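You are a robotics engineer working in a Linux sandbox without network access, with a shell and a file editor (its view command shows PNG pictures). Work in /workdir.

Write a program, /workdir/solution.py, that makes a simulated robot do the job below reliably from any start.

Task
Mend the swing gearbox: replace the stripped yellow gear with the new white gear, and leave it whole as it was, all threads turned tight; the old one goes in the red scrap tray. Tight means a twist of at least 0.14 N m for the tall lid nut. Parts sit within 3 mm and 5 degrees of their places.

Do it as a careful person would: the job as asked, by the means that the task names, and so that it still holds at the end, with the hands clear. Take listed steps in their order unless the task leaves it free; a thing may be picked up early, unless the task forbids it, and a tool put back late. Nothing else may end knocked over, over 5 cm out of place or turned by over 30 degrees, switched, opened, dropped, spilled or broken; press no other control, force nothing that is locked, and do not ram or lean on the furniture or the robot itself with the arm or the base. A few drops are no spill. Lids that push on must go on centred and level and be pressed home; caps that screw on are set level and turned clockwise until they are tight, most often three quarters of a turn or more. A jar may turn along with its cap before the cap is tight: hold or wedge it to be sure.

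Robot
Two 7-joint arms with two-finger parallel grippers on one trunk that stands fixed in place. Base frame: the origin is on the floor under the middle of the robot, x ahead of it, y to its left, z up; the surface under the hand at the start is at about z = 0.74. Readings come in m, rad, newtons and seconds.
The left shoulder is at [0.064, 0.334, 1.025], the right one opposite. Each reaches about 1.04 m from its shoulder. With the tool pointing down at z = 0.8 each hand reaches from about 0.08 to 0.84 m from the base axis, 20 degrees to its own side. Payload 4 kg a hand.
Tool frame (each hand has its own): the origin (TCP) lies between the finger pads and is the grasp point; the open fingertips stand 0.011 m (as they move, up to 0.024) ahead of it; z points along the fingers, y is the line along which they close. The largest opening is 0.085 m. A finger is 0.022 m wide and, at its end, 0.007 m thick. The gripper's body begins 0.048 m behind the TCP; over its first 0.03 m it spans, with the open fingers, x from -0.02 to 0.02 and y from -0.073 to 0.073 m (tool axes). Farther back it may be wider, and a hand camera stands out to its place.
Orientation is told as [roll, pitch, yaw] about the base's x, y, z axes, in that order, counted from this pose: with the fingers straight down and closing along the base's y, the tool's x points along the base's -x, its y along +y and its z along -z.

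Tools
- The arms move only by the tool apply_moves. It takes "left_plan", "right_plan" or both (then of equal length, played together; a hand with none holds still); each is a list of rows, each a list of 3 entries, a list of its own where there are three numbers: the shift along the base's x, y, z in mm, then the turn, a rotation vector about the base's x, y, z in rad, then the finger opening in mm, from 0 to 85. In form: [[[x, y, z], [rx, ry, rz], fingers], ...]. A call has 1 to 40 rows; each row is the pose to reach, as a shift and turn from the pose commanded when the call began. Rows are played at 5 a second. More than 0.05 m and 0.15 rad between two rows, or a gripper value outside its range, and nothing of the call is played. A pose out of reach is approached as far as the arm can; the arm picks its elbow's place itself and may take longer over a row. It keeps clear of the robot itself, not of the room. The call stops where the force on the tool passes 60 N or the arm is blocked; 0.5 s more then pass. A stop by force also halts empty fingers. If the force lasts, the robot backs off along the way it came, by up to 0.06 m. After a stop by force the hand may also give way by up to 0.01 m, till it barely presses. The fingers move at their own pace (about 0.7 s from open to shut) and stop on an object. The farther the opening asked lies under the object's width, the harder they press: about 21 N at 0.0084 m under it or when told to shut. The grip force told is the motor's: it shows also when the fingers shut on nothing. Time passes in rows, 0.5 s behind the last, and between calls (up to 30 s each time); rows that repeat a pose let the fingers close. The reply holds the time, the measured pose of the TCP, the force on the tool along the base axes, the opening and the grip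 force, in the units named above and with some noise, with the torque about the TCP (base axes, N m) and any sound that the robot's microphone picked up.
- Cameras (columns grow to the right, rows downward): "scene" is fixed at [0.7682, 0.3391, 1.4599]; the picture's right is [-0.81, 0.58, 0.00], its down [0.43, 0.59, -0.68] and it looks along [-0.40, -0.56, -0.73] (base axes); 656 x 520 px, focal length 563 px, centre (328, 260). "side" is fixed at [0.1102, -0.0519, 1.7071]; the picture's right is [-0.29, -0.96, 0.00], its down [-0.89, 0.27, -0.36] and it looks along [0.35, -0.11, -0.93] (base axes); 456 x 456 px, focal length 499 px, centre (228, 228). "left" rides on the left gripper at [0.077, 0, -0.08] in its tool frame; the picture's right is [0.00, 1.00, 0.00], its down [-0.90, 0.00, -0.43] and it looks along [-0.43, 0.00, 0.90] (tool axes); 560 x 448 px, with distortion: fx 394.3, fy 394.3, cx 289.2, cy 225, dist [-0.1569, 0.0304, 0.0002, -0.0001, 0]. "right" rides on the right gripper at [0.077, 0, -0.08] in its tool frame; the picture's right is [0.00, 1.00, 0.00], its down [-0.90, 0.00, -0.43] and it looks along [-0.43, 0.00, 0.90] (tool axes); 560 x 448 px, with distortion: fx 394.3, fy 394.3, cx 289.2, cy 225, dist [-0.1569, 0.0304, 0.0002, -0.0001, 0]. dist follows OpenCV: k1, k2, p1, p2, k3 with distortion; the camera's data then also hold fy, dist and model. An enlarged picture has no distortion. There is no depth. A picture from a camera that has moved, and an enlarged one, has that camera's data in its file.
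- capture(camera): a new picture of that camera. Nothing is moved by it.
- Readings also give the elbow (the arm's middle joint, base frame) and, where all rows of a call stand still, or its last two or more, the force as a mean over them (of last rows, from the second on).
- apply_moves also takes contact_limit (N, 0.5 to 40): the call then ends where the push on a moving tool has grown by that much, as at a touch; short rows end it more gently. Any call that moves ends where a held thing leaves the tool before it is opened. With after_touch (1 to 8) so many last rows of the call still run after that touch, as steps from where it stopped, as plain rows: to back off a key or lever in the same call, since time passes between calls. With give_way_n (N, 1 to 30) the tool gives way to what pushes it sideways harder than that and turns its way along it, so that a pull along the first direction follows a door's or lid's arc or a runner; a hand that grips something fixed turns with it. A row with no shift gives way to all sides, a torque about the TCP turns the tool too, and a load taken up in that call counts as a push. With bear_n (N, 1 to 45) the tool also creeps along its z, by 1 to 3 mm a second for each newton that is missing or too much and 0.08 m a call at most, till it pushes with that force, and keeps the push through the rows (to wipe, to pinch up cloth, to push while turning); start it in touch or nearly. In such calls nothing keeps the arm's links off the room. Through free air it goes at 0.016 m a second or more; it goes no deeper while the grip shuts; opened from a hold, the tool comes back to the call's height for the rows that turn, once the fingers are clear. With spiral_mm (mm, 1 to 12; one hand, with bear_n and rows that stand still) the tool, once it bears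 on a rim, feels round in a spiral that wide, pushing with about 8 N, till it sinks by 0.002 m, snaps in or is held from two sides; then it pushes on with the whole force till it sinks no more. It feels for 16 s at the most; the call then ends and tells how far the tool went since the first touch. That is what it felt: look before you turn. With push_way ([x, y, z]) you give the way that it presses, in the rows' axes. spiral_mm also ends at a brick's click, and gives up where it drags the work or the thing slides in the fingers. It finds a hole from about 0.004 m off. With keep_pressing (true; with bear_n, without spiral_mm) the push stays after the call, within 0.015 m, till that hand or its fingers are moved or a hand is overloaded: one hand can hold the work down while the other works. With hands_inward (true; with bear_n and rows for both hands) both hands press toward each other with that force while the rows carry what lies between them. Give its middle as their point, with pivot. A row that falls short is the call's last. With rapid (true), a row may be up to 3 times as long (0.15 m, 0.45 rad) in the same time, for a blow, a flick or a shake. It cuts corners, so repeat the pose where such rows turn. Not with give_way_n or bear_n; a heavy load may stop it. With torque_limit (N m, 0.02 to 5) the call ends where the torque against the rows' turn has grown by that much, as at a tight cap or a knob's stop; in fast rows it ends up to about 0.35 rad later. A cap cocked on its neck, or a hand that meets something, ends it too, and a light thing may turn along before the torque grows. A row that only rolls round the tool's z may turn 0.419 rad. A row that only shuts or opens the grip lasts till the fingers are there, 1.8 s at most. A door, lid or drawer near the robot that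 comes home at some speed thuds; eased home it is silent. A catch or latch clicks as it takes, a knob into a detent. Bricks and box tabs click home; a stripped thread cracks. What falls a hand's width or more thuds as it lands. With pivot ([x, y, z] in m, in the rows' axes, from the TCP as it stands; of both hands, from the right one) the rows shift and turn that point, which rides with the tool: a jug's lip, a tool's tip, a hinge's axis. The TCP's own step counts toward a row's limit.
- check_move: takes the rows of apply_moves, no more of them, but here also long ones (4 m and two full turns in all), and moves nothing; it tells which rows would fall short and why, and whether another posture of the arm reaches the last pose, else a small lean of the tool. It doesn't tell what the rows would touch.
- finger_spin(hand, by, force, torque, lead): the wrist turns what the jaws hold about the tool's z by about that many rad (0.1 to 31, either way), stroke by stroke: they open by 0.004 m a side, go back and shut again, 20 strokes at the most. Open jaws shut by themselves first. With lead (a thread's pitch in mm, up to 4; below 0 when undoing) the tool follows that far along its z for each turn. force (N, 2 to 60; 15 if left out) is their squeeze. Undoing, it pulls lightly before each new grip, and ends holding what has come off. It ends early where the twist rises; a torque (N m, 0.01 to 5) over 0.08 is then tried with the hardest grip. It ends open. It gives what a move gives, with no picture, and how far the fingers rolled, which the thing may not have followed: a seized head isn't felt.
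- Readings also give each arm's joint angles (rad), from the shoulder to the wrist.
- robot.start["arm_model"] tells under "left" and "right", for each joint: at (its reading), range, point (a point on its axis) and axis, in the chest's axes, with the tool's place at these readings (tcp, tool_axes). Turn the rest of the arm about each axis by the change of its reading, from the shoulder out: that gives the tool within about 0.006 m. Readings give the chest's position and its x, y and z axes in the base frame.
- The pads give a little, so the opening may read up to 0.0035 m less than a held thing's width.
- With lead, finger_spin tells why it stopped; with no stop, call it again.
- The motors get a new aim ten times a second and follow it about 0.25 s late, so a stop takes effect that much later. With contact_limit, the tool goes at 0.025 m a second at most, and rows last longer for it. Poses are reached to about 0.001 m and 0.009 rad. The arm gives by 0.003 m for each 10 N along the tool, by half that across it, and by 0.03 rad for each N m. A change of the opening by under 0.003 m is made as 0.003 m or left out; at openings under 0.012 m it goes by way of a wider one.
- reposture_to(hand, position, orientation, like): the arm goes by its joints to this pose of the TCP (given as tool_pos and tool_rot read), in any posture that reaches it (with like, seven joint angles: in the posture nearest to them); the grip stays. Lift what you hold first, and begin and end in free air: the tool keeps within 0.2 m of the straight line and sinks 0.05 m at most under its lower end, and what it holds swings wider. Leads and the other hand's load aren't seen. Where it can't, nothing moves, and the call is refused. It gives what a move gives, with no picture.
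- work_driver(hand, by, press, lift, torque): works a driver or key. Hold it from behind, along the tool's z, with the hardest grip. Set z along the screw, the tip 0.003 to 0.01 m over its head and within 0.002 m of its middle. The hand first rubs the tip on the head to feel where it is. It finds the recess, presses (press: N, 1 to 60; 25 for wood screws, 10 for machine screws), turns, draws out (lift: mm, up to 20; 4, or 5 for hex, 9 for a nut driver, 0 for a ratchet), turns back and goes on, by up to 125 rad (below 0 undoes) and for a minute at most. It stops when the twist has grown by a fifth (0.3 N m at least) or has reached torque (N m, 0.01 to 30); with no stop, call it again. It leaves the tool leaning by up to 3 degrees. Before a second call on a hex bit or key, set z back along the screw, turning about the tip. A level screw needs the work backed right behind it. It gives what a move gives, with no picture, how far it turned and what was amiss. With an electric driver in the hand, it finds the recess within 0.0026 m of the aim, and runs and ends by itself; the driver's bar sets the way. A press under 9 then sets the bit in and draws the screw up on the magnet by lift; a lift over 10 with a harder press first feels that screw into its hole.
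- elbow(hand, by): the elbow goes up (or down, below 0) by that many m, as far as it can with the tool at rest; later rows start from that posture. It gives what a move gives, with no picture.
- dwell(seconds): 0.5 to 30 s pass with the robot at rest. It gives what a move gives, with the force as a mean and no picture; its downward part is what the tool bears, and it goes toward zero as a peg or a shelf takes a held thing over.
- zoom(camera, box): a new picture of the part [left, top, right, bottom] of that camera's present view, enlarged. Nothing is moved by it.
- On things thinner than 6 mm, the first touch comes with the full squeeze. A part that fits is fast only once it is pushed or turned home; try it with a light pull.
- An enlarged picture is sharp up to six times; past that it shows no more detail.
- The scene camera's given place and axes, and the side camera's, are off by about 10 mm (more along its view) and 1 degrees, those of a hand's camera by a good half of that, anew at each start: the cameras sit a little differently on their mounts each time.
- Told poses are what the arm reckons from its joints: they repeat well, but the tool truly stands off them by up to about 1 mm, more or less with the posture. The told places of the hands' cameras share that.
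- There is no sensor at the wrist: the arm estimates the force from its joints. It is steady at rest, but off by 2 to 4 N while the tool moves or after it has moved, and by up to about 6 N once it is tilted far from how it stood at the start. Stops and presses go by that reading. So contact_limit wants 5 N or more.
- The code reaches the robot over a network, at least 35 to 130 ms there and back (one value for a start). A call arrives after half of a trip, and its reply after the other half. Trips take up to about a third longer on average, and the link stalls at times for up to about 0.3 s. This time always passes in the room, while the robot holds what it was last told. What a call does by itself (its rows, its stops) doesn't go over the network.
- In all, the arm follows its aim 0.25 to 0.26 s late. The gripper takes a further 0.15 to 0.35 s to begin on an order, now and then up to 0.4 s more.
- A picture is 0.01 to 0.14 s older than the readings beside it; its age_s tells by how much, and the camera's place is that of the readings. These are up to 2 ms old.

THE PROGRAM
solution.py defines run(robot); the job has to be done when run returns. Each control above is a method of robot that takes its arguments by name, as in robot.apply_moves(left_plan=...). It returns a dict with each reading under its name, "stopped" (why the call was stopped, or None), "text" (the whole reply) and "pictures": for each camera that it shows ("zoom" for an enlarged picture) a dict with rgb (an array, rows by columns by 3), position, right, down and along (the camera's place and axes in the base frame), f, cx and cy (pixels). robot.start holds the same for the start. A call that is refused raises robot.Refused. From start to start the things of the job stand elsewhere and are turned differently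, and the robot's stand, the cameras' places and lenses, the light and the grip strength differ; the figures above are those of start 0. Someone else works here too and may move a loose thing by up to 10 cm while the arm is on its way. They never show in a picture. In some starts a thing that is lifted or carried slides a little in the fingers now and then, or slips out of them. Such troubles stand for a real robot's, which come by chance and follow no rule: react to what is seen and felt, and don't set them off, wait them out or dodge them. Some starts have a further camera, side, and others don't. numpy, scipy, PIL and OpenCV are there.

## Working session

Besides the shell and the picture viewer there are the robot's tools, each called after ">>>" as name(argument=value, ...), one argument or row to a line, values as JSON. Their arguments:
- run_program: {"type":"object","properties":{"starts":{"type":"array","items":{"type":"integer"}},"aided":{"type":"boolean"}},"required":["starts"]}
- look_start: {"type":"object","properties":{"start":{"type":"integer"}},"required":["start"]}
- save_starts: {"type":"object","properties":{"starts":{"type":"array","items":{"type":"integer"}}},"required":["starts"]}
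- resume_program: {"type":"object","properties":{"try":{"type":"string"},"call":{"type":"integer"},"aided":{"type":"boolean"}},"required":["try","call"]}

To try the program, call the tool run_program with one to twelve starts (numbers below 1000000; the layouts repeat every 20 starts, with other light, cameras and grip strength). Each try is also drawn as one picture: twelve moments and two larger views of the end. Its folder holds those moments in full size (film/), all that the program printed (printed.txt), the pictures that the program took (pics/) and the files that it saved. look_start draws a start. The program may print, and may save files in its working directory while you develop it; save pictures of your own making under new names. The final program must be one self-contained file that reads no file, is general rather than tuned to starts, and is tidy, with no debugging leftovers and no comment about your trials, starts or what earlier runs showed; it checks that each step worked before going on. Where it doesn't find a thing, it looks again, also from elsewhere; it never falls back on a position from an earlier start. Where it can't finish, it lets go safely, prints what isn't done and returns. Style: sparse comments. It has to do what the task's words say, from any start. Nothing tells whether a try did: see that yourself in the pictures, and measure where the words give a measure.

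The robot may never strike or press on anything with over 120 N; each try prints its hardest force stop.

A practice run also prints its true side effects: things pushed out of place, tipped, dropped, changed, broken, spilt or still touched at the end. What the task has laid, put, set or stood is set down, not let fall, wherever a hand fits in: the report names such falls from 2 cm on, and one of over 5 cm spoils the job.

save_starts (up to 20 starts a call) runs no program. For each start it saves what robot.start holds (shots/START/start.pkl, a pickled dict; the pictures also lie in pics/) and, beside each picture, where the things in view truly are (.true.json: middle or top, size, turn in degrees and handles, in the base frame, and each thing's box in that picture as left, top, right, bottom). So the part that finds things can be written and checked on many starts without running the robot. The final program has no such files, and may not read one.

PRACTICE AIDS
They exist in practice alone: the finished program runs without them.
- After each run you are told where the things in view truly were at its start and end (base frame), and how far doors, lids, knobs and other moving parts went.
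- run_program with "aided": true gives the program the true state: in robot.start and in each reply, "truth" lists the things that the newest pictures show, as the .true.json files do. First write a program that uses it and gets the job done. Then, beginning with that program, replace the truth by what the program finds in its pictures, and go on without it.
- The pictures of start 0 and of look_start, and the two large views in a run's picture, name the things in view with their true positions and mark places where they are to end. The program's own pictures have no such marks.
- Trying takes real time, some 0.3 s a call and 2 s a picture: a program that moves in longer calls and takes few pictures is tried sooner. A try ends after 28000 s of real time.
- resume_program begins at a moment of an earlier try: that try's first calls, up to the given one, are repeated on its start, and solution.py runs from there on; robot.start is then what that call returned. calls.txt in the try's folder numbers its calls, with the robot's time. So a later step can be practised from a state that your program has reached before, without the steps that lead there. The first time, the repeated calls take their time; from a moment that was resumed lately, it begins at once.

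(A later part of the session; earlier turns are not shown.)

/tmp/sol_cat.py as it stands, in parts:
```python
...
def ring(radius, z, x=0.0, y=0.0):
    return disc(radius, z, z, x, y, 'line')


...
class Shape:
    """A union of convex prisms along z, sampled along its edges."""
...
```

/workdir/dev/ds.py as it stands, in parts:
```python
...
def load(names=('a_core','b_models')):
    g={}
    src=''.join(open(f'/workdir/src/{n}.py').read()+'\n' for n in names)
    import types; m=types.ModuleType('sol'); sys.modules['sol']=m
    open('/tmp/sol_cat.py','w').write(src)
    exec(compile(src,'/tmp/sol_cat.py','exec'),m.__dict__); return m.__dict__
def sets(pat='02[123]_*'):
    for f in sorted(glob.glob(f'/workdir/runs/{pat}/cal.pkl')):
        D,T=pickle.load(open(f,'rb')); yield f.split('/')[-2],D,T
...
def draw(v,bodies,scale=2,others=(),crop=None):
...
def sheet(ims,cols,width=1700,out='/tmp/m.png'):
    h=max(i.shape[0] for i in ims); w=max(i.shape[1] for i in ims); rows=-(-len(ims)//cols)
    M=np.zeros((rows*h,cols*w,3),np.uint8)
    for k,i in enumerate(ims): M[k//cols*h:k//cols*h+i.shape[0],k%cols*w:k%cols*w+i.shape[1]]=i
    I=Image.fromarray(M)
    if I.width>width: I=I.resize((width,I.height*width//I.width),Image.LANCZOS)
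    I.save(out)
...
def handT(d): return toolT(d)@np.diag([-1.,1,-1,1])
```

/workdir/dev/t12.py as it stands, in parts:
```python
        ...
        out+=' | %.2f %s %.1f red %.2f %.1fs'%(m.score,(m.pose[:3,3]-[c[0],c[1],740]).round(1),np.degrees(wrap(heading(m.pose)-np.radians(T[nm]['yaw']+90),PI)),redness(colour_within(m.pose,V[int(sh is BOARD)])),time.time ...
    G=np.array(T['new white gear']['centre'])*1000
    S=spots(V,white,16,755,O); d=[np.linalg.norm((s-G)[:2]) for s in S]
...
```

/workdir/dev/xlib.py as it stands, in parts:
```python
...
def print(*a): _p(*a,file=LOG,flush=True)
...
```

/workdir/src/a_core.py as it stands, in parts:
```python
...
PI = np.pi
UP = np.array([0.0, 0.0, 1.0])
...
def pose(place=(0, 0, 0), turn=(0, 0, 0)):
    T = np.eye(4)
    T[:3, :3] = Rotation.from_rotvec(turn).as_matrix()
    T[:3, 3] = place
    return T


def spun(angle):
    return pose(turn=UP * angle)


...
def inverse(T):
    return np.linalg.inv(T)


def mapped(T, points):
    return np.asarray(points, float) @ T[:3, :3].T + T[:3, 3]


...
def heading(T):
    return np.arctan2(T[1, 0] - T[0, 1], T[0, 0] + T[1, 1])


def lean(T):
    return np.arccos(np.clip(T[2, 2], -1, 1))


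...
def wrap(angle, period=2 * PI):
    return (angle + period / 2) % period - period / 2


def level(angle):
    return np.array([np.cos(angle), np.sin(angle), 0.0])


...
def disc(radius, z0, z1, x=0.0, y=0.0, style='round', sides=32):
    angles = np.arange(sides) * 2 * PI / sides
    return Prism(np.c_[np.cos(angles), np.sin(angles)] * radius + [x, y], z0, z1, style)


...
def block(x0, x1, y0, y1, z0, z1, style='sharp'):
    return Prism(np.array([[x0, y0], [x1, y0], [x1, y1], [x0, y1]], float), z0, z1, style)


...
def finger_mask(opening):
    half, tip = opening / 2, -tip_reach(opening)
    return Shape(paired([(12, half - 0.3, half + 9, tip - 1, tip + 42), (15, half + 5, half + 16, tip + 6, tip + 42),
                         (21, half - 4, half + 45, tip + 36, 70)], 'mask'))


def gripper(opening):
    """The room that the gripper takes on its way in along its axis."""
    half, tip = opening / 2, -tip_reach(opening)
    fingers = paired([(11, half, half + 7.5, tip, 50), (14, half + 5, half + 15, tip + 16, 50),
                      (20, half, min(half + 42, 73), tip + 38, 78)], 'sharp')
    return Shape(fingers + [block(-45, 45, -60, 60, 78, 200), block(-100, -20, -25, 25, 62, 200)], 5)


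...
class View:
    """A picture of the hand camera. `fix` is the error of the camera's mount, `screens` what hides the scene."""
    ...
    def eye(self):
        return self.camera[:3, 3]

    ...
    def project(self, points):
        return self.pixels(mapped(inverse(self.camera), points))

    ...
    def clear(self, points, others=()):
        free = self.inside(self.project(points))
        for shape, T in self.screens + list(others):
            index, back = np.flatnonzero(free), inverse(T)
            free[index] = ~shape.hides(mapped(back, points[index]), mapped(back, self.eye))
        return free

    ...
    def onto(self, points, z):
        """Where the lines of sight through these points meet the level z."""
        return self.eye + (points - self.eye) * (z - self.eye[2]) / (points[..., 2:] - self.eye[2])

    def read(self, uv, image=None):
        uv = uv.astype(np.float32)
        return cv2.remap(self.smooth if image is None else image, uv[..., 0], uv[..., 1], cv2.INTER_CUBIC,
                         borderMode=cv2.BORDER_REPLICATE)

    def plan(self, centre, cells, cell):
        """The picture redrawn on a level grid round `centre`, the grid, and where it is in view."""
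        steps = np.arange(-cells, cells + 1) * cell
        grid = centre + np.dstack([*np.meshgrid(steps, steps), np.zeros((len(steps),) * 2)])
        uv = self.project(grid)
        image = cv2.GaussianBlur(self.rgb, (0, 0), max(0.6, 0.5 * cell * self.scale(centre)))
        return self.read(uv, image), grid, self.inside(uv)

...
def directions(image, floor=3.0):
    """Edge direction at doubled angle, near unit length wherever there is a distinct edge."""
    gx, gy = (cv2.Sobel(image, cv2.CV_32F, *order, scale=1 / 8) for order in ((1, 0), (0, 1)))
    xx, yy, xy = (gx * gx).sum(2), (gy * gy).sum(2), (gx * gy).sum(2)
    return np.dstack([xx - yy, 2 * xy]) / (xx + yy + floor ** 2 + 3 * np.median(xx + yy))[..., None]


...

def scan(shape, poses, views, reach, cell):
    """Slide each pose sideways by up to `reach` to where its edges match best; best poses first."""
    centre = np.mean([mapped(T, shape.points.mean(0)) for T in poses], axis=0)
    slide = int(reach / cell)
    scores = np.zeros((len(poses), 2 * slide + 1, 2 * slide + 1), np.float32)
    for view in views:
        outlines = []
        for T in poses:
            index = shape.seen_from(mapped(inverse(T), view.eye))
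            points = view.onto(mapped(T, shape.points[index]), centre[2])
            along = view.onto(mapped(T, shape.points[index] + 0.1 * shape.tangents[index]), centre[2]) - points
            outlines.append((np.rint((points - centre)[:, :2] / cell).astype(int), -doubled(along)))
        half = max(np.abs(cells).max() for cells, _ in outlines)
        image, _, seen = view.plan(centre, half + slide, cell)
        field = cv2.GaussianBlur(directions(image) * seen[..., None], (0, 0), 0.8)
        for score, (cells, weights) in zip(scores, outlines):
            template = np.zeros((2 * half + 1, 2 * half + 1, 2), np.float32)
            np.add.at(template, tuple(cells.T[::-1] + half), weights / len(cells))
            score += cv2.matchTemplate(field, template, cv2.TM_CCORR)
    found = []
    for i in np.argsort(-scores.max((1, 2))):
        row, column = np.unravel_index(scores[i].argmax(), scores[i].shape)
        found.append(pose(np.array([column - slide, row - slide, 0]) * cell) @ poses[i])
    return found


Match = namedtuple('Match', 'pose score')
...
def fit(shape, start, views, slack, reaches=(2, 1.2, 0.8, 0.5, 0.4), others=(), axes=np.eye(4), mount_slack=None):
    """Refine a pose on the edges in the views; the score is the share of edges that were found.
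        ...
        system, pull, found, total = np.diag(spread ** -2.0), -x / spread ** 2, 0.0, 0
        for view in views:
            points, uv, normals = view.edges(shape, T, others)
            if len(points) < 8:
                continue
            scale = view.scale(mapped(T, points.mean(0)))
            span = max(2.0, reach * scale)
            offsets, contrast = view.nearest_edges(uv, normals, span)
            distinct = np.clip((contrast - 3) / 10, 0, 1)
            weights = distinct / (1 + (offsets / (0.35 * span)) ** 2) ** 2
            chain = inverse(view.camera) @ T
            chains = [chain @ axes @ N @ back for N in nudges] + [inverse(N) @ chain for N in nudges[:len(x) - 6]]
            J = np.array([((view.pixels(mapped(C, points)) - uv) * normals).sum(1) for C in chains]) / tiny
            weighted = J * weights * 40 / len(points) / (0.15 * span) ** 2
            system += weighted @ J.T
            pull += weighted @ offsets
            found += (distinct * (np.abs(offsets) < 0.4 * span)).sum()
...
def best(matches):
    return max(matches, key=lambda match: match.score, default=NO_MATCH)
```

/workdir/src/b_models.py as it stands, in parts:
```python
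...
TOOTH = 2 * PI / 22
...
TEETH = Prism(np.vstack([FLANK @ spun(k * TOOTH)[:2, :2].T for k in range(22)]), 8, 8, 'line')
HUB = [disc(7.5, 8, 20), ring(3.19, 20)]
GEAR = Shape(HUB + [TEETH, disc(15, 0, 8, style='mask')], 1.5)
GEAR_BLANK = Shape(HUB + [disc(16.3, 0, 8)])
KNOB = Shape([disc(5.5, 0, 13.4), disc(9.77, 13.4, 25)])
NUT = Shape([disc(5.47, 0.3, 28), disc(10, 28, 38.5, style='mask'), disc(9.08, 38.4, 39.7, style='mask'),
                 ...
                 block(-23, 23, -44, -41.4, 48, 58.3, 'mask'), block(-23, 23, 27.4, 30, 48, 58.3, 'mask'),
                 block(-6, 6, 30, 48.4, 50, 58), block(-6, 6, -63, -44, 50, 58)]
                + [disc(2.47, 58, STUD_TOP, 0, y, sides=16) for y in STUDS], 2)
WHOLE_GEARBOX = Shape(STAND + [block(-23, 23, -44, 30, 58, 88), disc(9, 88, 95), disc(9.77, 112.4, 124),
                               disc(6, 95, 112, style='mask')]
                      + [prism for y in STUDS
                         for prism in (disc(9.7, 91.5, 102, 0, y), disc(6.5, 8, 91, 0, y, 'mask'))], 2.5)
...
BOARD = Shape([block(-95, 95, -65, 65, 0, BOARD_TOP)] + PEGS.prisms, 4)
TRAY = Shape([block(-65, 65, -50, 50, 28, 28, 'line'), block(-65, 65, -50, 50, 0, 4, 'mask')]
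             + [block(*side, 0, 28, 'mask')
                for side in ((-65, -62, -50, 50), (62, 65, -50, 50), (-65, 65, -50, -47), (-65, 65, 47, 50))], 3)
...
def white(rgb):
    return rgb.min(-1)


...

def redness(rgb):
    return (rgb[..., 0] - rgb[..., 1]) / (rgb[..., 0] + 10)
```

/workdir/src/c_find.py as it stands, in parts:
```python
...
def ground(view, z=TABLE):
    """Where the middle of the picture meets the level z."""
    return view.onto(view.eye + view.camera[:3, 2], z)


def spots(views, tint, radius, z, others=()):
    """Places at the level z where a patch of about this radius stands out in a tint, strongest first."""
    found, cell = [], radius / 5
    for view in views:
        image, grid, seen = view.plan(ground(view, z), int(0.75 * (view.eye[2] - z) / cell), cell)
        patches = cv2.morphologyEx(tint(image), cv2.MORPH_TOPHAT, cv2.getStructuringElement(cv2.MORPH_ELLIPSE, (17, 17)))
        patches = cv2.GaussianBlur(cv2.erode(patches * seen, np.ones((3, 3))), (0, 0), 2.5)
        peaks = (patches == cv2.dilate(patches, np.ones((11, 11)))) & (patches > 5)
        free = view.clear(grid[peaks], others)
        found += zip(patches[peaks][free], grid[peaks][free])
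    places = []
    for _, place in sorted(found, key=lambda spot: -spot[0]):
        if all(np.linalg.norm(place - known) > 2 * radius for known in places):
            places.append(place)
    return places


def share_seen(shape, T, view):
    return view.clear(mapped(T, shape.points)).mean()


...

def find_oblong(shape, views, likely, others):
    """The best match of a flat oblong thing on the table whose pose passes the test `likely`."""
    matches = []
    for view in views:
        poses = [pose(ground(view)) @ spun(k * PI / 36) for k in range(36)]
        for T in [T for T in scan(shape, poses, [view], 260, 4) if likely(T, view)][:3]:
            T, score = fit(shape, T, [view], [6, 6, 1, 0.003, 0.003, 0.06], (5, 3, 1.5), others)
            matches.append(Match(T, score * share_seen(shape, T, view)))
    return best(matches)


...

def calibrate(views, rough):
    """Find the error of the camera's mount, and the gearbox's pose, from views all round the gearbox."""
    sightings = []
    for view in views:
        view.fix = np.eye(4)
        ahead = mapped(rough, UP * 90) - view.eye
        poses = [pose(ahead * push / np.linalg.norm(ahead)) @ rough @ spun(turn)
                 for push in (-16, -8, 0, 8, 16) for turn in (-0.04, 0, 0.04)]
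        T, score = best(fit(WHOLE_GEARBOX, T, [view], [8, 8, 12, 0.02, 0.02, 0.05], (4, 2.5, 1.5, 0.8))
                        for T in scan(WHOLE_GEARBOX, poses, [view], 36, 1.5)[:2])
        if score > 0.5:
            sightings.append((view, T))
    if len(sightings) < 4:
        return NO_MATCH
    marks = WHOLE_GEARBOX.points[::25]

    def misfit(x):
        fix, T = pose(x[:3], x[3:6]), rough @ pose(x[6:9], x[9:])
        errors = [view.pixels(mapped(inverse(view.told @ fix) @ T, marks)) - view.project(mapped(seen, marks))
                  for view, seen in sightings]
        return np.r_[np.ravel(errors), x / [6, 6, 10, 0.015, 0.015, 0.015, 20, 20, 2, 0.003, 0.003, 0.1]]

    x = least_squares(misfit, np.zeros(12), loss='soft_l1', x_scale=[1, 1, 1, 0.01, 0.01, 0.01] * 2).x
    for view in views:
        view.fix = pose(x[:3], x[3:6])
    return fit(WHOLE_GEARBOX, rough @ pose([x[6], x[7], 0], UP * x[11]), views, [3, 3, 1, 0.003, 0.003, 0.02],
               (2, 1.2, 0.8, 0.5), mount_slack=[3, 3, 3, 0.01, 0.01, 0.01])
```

View /tmp/m.png

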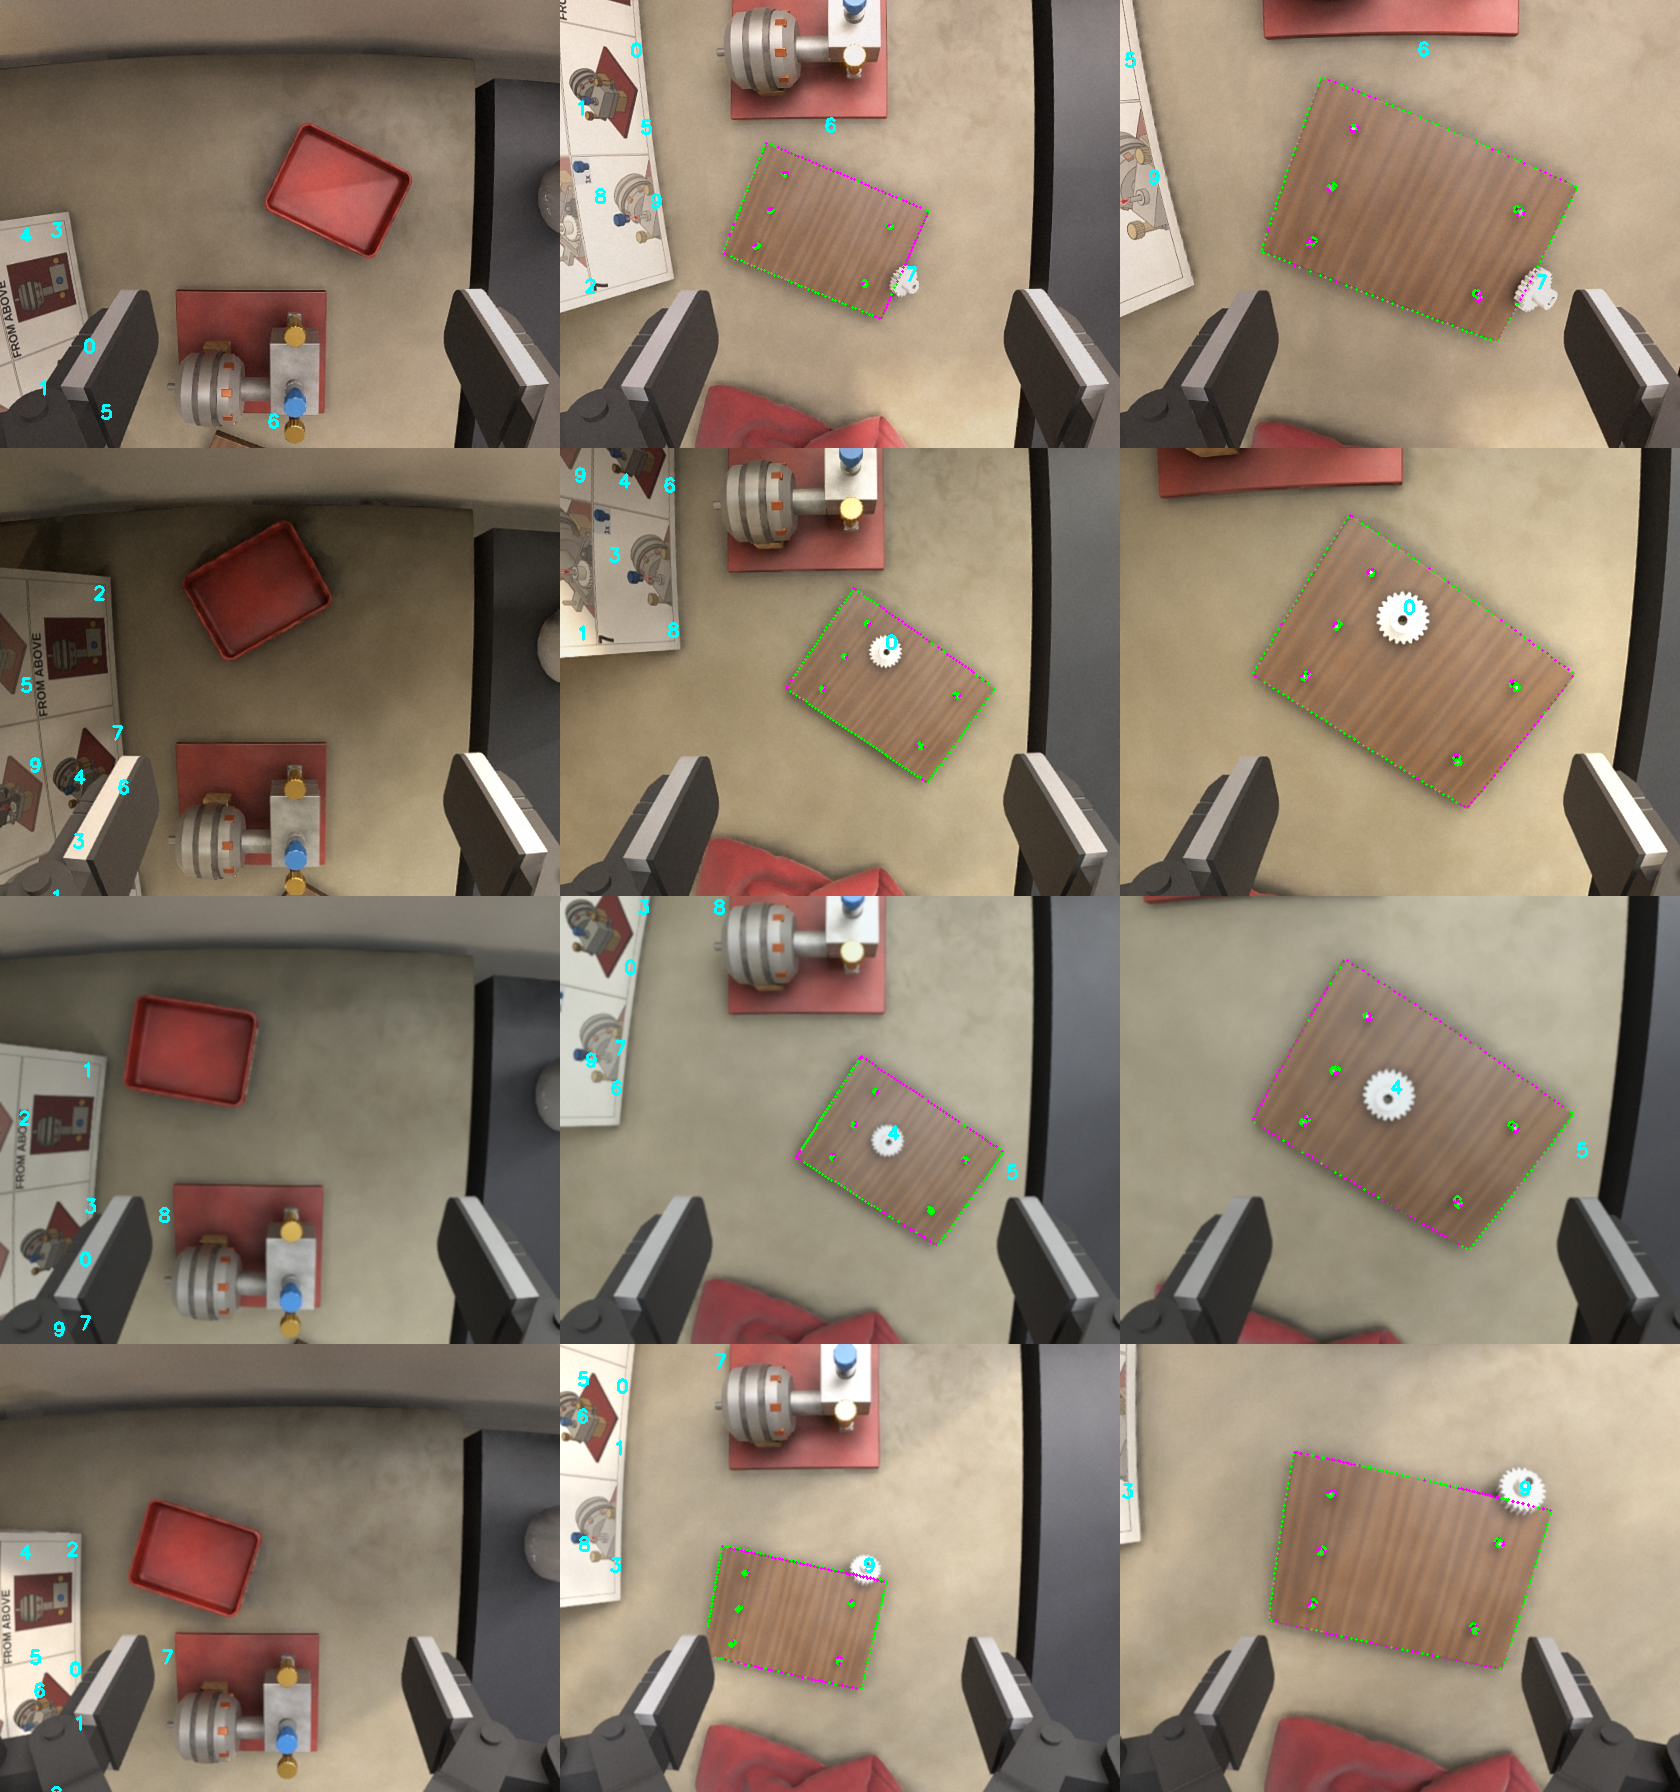

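```bash
cd /workdir && python3 - <<'EOF'
s=open('src/a_core.py').read()
s=s.replace("def scan(shape, poses, views, reach, cell):","def scan(shape, poses, views, reach, cell, tint=None):")
s=s.replace("        field = cv2.GaussianBlur(directions(image) * seen[..., None], (0, 0), 0.8)","        field = cv2.GaussianBlur(directions(tint(image) if tint else image) * seen[..., None], (0, 0), 0.8)")
s=s.replace("gx, gy = (cv2.Sobel(image, cv2.CV_32F, *order, scale=1 / 8) for order in ((1, 0), (0, 1)))","gx, gy = (np.atleast_3d(cv2.Sobel(image, cv2.CV_32F, *order, scale=1 / 8)) for order in ((1, 0), (0, 1)))")
s=s.replace("(contrast - 3) / 10","(contrast - 3) / 6")
open('src/a_core.py','w').write(s)
s=open('src/b_models.py').read()
s=s.replace('''def redness(rgb):
    return (rgb[..., 0] - rgb[..., 1]) / (rgb[..., 0] + 10)''','''def red(rgb):
    return 255 * (rgb[..., 0] - rgb[..., 1]) / (rgb[..., 0] + 10)''')
s=s.replace("    return rgb.min(-1)","    return 2 * rgb.min(-1) - rgb.max(-1)")
open('src/b_models.py','w').write(s)
s=open('src/c_find.py').read()
a=s.index("def spots"); b=s.index("def share_seen")
s=s[:a]+'''def spots(views, tint, radius, z, others=()):
    """Places at the level z where a patch of about this radius stands out all round in a tint, strongest first."""
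    found, cell = [], radius / 5
    around = np.rint([8 * level(k * PI / 8)[:2] for k in range(16)]).astype(int)
    for view in views:
        image, grid, seen = view.plan(ground(view, z), int(0.75 * (view.eye[2] - z) / cell), cell)
        surround = cv2.GaussianBlur(tint(image), (0, 0), 0.8)
        surround = np.percentile([np.roll(surround, shift, (0, 1)) for shift in around], 80, axis=0)
        patches = (cv2.GaussianBlur(tint(image), (0, 0), 2.2) - surround).astype(np.float32) * seen
        peaks = (patches == cv2.dilate(patches, np.ones((11, 11)))) & (patches > 5)
        free = view.clear(grid[peaks], others)
        found += zip(patches[peaks][free], grid[peaks][free])
    places = []
    for _, place in sorted(found, key=lambda spot: -spot[0]):
        if all(np.linalg.norm(place - known) > 2 * radius for known in places):
            places.append(place)
    return places


'''+s[b:]
a=s.index("def find_oblong"); b=s.index("def calibrate")
s=s[:a]+'''def find_oblong(shape, views, shades, others):
    """Find a flat oblong thing on the table whose redness lies between the two `shades`."""
    matches = []
    for view in views:
        poses = [pose(ground(view)) @ spun(k * PI / 36) for k in range(36)]
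        for T in scan(shape, poses, [view], 260, 4, red)[:6]:
            middle = mapped(T, [(x, y, 6) for x in (-35, 0, 35) for y in (-25, 0, 25)])
            shade = np.median(red(view.read(view.project(middle)[None])))
            if shades[0] < shade < shades[1] and view.clear(middle, others).mean() > 0.6:
                T, score = fit(shape, T, [view], [6, 6, 1, 0.003, 0.003, 0.06], (5, 3, 1.5), others)
                matches.append(Match(T, score * share_seen(shape, T, view)))
    return best(matches)


'''+s[b:]
open('src/c_find.py','w').write(s)
s=open('dev/t12.py').read()
a=s.index("    away="); b=s.index("    G=np.array")
s=s[:a]+'''    for nm,sh,test in (('gearbox parts board',BOARD,(15,95)),('red scrap tray',TRAY,(95,255))):
        t=time.time(); m=find_oblong(sh,V,test,O); c=np.array(T[nm]['centre'])*1000
        m2=find_oblong(sh,[V[int(sh is TRAY)]],test,O)
        out+=' | %.2f (%.2f) %s %.1f %.1fs'%(m.score,m2.score,(m.pose[:3,3]-[c[0],c[1],740]).round(1),np.degrees(wrap(heading(m.pose)-np.radians(T[nm]['yaw']+90),PI)),time.time()-t)
'''+s[b:]
open('dev/t12.py','w').write(s)
EOF
python3 dev/t12.py
```

```text
start4 gb 0.89 [ 2.  2. -3.] 0.00 1.7s | 0.50 (0.00) [0.9 1.8 0.3] 1.0 0.5s | 0.91 (0.29) [-0.7  0.3 -0.4] 0.6 0.4s | gear rank 0 1.4 39
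start5 gb 0.85 [-5. -2. -2.] -0.00 1.7s | 0.79 (0.42) [-0.9  0.3 -1.4] -0.1 0.5s | 0.78 (0.17) [-0.4  1.  -0.4] 0.0 0.4s | gear rank 0 1.8 33
start20 gb 0.88 [ 2.  5. -0.] 0.01 1.7s | 0.79 (0.00) [-0.6  0.5 -1.3] -0.1 0.5s | 0.89 (0.25) [-0.3  0.8 -0.1] 0.3 0.4s | gear rank 0 4.6 27
start21 gb 0.77 [-5.  4. 12.] -0.01 1.7s | 0.51 (0.00) [-1.4 -0.6  1.3] -0.3 0.5s | 0.88 (0.18) [-0.4  1.   0.8] -0.2 0.4s | gear rank 0 5.1 16
start22 gb 0.93 [ 5. -3.  3.] 0.00 1.7s | 0.61 (0.00) [-0.7  1.2  1.3] -0.4 0.5s | 0.70 (0.00) [ 2.6  0.3 -1.9] 0.6 0.3s | gear rank 0 2.5 29
start23 gb 0.94 [-5. -5.  2.] 0.00 1.7s | 0.34 (0.00) [-0.6 -0.1  0.1] -0.7 0.5s | 0.61 (0.32) [-1.8  2.4 -5.1] 0.6 0.4s | gear rank 0 2.2 25
start26 gb 0.80 [-5. -3.  7.] 0.01 1.7s | 0.40 (0.00) [-0.6  1.1 -1.3] -0.2 0.5s | 0.70 (0.00) [0.3 0.3 0. ] -0.4 0.4s | gear rank 0 3.0 25
start27 gb 0.90 [ 3. -5.  0.] -0.01 1.7s | 0.82 (0.00) [ 0.4 -0.6  0.2] 0.3 0.4s | 0.53 (0.27) [ 2.   1.1 -0.3] -1.7 0.4s | gear rank 0 3.6 22
start28 gb 0.75 [  8.   7. -10.] 0.00 1.6s | 0.48 (0.00) [0.  1.3 1.1] -0.3 0.5s | 0.89 (0.28) [0.1 0.3 1.8] 0.2 0.4s | gear rank 0 2.7 23
start29 gb 0.90 [-4.  0.  4.] 0.01 1.7s | 0.44 (0.00) [-1.6  0.2 -1.2] -0.0 0.4s | 0.89 (0.20) [ 0.3 -0.5 -0.1] -0.1 0.4s | gear rank 0 2.9 19
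start30 gb 0.83 [ 2.  6. -9.] -0.01 1.6s | 0.45 (0.00) [ 0.7 -0.5  0.1] -0.2 0.4s | 0.68 (0.23) [ 3.5  0.5 -0.4] -0.2 0.4s | gear rank 0 0.7 30
start31 gb 0.78 [ -3.  -8. -10.] 0.01 1.6s | 0.76 (0.00) [-0.2 -0.4 -2.1] 0.1 0.5s | 0.89 (0.16) [ 0.7  0.  -0.4] 0.2 0.4s | gear rank 0 2.8 26
start32 gb 0.90 [ -1. -14.  -1.] 0.01 1.6s | 0.75 (0.00) [ 0.2 -1.2 -0.6] -0.1 0.5s | 0.89 (0.27) [ 0.  -1.   0.2] 0.2 0.4s | gear rank 0 3.8 13
start33 gb 0.90 [-0. -6.  1.] -0.01 1.6s | 0.37 (0.00) [-0.9  0.1 -1.3] -0.2 0.4s | 0.84 (0.31) [-1.7 -0.3  0.7] 0.3 0.4s | gear rank 0 1.0 22
start34 gb 0.88 [ 3. -9. -5.] 0.01 1.6s | 0.63 (0.00) [-1.1  0.5 -0. ] -1.2 0.5s | 0.90 (0.28) [-0.9  0.1 -0.2] 0.1 0.4s | gear rank 0 1.1 21
start35 gb 0.88 [6. 4. 2.] 0.00 1.6s | 0.66 (0.00) [-0.1  0.3 -0.6] -0.2 0.5s | 0.70 (0.26) [ 2.7  1.  -0.5] -0.3 0.4s | gear rank 0 1.6 31
start36 gb 0.86 [-3.  5. -1.] -0.00 1.6s | 0.37 (0.00) [-0.6  0.6 -0.4] -1.5 0.4s | 0.47 (0.12) [ 0.9 -1.  -2.1] -2.0 0.4s | gear rank 0 1.0 17
start37 gb 0.72 [  4.  -6. -16.] -0.00 1.6s | 0.42 (0.00) [-0.  -0.9  1.1] 0.3 0.4s | 0.51 (0.29) [-0.4 -1.  -1.2] -1.7 0.4s | gear rank 0 1.8 26
start38 gb 0.90 [ -0. -11.   5.] -0.00 1.6s | 0.69 (0.00) [-0.   0.3 -0.7] 0.8 0.4s | 0.58 (0.36) [-0.9 -0.7 -1.4] 2.0 0.4s | gear rank 0 1.3 19
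start39 gb 0.89 [-3.  4. -1.] 0.01 1.6s | 0.43 (0.00) [-2.4  2.9 -2.2] 0.8 0.4s | 0.85 (0.27) [ 1.3  0.5 -1.5] -0.2 0.4s | gear rank 0 5.0 15
```

```bash
cd /workdir && python3 - <<'EOF'
s=open('src/a_core.py').read()
s=s.replace("[block(-45, 45, -60, 60, 78, 200), block(-100, -20, -25, 25, 62, 200)]","[block(-55, 55, -70, 70, 70, 200), block(-115, -20, -35, 35, 50, 200)]")
open('src/a_core.py','w').write(s)
s=open('src/b_models.py').read()
s=s.replace("block(-6, 6, 30, 48.4, 50, 58), block(-6, 6, -63, -44, 50, 58)]","block(-6, 6, 30, 48.4, 50, 58), block(-6, 6, -63, -44, 50, 58), disc(7, 52, 70, 0, -27.3, 'mask')]")
s+='''
class Thing:
    def __init__(self, name, shape):
        self.name, self.shape = name, shape
        self.support, self.local = None, None

    @property
    def pose(self):
        return self.support.pose @ self.local if self.support else self.local

    def is_at(self, T):
        self.local = inverse(self.support.pose) @ T if self.support else T

    def lay(self, support, T):
        self.support = support
        self.is_at(T)


class Part(Thing):
    """`hold` is where the TCP grips it, `period` its symmetry, `flat` the hand's heading on it."""

    def __init__(self, name, shape, tint, hold, width, opening, period=PI / 8, flat=0.0, rough=None, leanings=()):
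        super().__init__(name, shape)
        self.tint, self.rough = tint, rough or shape
        self.hold, self.width, self.opening = np.array(hold, float), width, opening
        self.period, self.flat = period, flat
        self.height = round(shape.points[:, 2].max())
        self.leanings = [(0.0, self.height / 2), *leanings]
        self.place = None

    @property
    def middle(self):
        return mapped(self.pose, UP * self.height / 2)


# Where a part goes: on what, how, over a post of which height, and with which heading of the hand.
Place = namedtuple('Place', 'support local post yaw')

'''
open('src/b_models.py','w').write(s)
s=open('src/c_find.py').read()
s+='''
def find_part(part, point, views, surfaces, others):
    """Find a loose part near a point, in any way that it may lie on the surfaces' levels."""
    poses = [pose(views[0].onto(point, z + height), level(k * PI / 8) * tilt) @ pose(-UP * part.height / 2)
             for z in surfaces for tilt, height in part.leanings for k in range(16 if 0 < tilt < 3 else 1)]
    middle = pose(UP * part.height / 2)
    T, _ = best(fit(part.rough, T, views, [3, 3, 3, 0.15, 0.15, 1e-3], (2.5, 1.5, 1), others, middle)
                for T in scan(part.rough, poses, views, 18, 0.6)[:4])
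    T = scan(part.shape, [T @ spun(k * part.period / 6) for k in range(6)], views, 2, 0.3)[0]
    match = fit(part.shape, T, views, [1, 1, 1, 0.05, 0.05, 0.05], (1, 0.6, 0.4), others, middle)
    if lean(match.pose) < 0.08:
        upright = pose(match.pose[:3, 3]) @ spun(heading(match.pose))
        match = fit(part.shape, upright, views, [1, 1, 1, 1e-3, 1e-3, 0.05], (0.8, 0.5, 0.4), others)
    return match

'''
open('src/c_find.py','w').write(s)
EOF
cat > dev/t14.py <<'EOF'
import sys,time; sys.path.insert(0,'/workdir/dev')
from ds import *
g=load(['a_core','b_models','c_find']); globals().update(g)
FIX=pickle.load(open('dev/fix.pkl','rb'))
def views(name,D,tags,fix=None): return [View(d['pic'],FIX[name] if fix is None else fix,[(finger_mask(d['w']*1000),handT(d))]) for d in D if d['tag'] in tags]
gear=Part('g',GEAR,white,(0,0,33),14.8,19,TOOTH,PI/2,GEAR_BLANK,[(0.62,17)])
ims=[]
for name,D,T in sets():
    K=np.array(T['blue swing knob']['centre'])*1000; P=pose([K[0],K[1],740]); O=[(WHOLE_GEARBOX,P)]
    t=T['new white gear']; G=np.array(t['centre'])*1000
    S=spots(views(name,D,['survey']),white,16,755,O); V=views(name,D,['gear']); t0=time.time()
    m=find_part(gear,S[0],V,[740,751.8],O); c=mapped(m.pose,UP*10)
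    print(name[4:],'%.2f'%m.score,(c-G).round(1),'lean %.1f'%np.degrees(lean(m.pose)),t['tilt'],'%.1fs'%(time.time()-t0))
    if t['tilt']: ims+=[draw(v,[(GEAR,m.pose)],crop=280) for v in V]
sheet(ims,6)
EOF
python3 dev/t14.py
```

```text
start4 0.44 [-0.4  0.1  1.7] lean 35.9 37 0.4s
start5 0.21 [3.8 3.4 6.4] lean 35.9 0 0.4s
start20 0.22 [4.8 1.6 6.5] lean 33.6 0 0.4s
start21 0.71 [-0.3 -0.1  0.6] lean 35.7 36 0.4s
start22 0.78 [-0.1  0.4  1.2] lean 36.8 38 0.4s
start23 0.48 [-0.7 -0.2  1.2] lean 40.3 41 0.4s
start26 0.21 [ -0.7   1.  -11. ] lean 0.0 0 0.4s
start27 0.23 [4.1 3.7 5.9] lean 38.3 0 0.4s
start28 0.17 [-0.4  2.5 -6.3] lean 34.8 0 0.4s
start29 0.18 [ -0.5   1.6 -10.7] lean 0.0 0 0.4s
start30 0.26 [-0.6  3.3 -7.8] lean 0.0 0 0.4s
start31 0.24 [ 2.5 -0.3  0.4] lean 10.0 0 0.4s
start32 0.18 [4.  2.6 7. ] lean 36.0 0 0.4s
start33 0.15 [  0.5   1.1 -11.4] lean 0.0 0 0.4s
start34 0.21 [-0.1  1.6 -0.8] lean 7.6 0 0.4s
start35 0.20 [  0.8   4.9 -10.7] lean 0.0 0 0.4s
start36 0.77 [-0.6  0.8  0.7] lean 0.0 0 0.4s
start37 0.58 [ 0.5 -0.1  1.1] lean 30.9 31 0.4s
start38 0.53 [ 0.1 -0.2  1.8] lean 36.3 36 0.4s
start39 0.63 [-1.6  0.3  1.3] lean 0.0 0 0.4s
```

View /tmp/m.png

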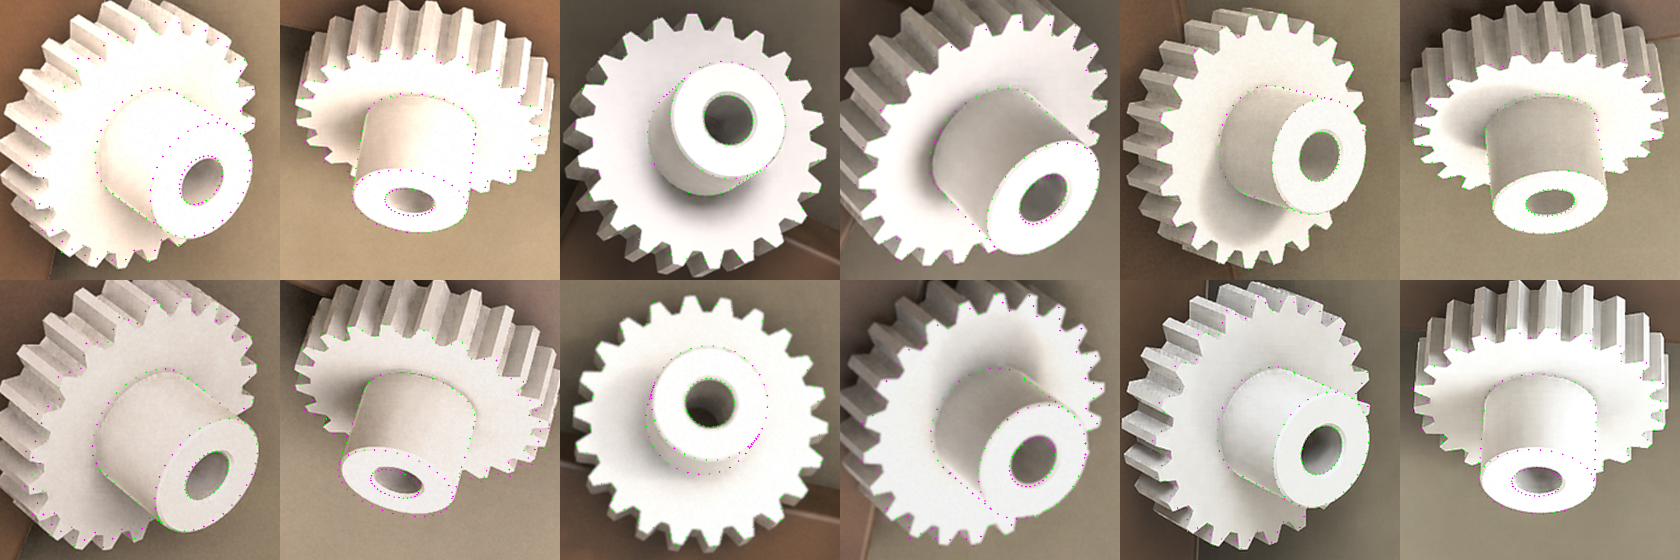

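```bash
cd /workdir && python3 - <<'EOF'
s=open('src/b_models.py').read()
s=s.replace('''HUB = [disc(7.5, 8, 20), ring(3.19, 20)]
GEAR = Shape(HUB + [TEETH, disc(15, 0, 8, style='mask')], 1.5)
GEAR_BLANK = Shape(HUB + [disc(16.3, 0, 8)])
''','''GEAR = Shape([TEETH, disc(15, 0, 8, style='mask'), disc(7.5, 8, 20), ring(3.19, 20)], 1.5)
''')
s=s.replace("flat=0.0, rough=None, leanings=()","flat=0.0, leanings=()").replace("self.tint, self.rough = tint, rough or shape","self.tint = tint")
open('src/b_models.py','w').write(s)
s=open('src/c_find.py').read()
s=s[:s.index("def find_part")]+'''def find_part(part, point, views, surfaces, others):
    """Find a loose part near a point, in any way that it may lie on the surfaces' levels."""
    middle, matches = pose(UP * part.height / 2), []
    for z in surfaces:
        for tilt, height in part.leanings:
            slant = 0.1 if 0 < tilt < 3 else 1e-3
            poses = [pose(views[0].onto(point, z + height), level(k * PI / 10) * tilt) @ spun(turn) @ inverse(middle)
                     for k in range(20 if 0 < tilt < 3 else 1) for turn in part.turns]
            matches += [fit(part.shape, T, views, [2, 2, 2, slant, slant, 0.05], (1.5, 1, 0.6, 0.4), others, middle)
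                        for T in scan(part.shape, poses, views, 18, 0.6)[:3]]
    return best(matches)

'''
open('src/c_find.py','w').write(s)
s=open('dev/t14.py').read()
s=s.replace("GEAR_BLANK,[(0.62,17)])","[(0.62,17)]); gear.turns=np.arange(4)*TOOTH/4")
s=s.replace("    if t['tilt']: ims","    if 0: ims").replace("sheet(ims,6)","")
s=s.replace("'%.1fs'%(time.time()-t0))","'%.1fs'%(time.time()-t0),'false: %.2f'%find_part(gear,S[0]+[25,0,0],V,[740,751.8],O).score)")
open('dev/t14.py','w').write(s)
EOF
python3 dev/t14.py
```

```text
start4 0.43 [-0.5  0.1  1.6] lean 36.4 37 1.2s false: 0.17
start5 0.81 [-0.3  0.2  1.5] lean 0.1 0 1.1s false: 0.18
start20 0.57 [-0.5  0.   0.6] lean 0.0 0 1.1s false: 0.13
start21 0.72 [-0.3 -0.   0.5] lean 35.9 36 1.2s false: 0.17
start22 0.78 [-0.1  0.4  1.2] lean 36.8 38 1.3s false: 0.21
start23 0.40 [-1.   0.6  0. ] lean 36.9 41 1.2s false: 0.18
start26 0.67 [-0.5 -0.4  0.8] lean 0.0 0 1.2s false: 0.24
start27 0.88 [-0.   0.3  0.8] lean 0.0 0 1.2s false: 0.21
start28 0.90 [-1.2  0.4  0.9] lean 0.1 0 1.2s false: 0.18
start29 0.49 [-0.6 -0.3  1.3] lean 0.0 0 1.2s false: 0.21
start30 0.64 [-0.2 -0.   0.4] lean 0.0 0 1.2s false: 0.21
start31 0.50 [0.2 0.1 0.4] lean 0.0 0 1.2s false: 0.23
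start32 0.62 [ 0.1 -0.8  1.3] lean 0.0 0 1.2s false: 0.17
start33 0.48 [ 0.6 -0.9  1.4] lean 0.0 0 1.3s false: 0.19
start34 0.67 [-0.7  0.4  1.5] lean 0.0 0 1.2s false: 0.21
start35 0.48 [0.1 0.1 0.9] lean 0.0 0 1.2s false: 0.17
start36 0.78 [-0.6  0.8  0.7] lean 0.0 0 1.2s false: 0.18
start37 0.56 [ 0.5 -0.2  1.1] lean 30.8 31 1.1s false: 0.21
start38 0.58 [ 0.  -0.2  1.8] lean 35.9 36 1.1s false: 0.17
start39 0.66 [-1.6  0.3  1.3] lean 0.0 0 1.3s false: 0.23
```

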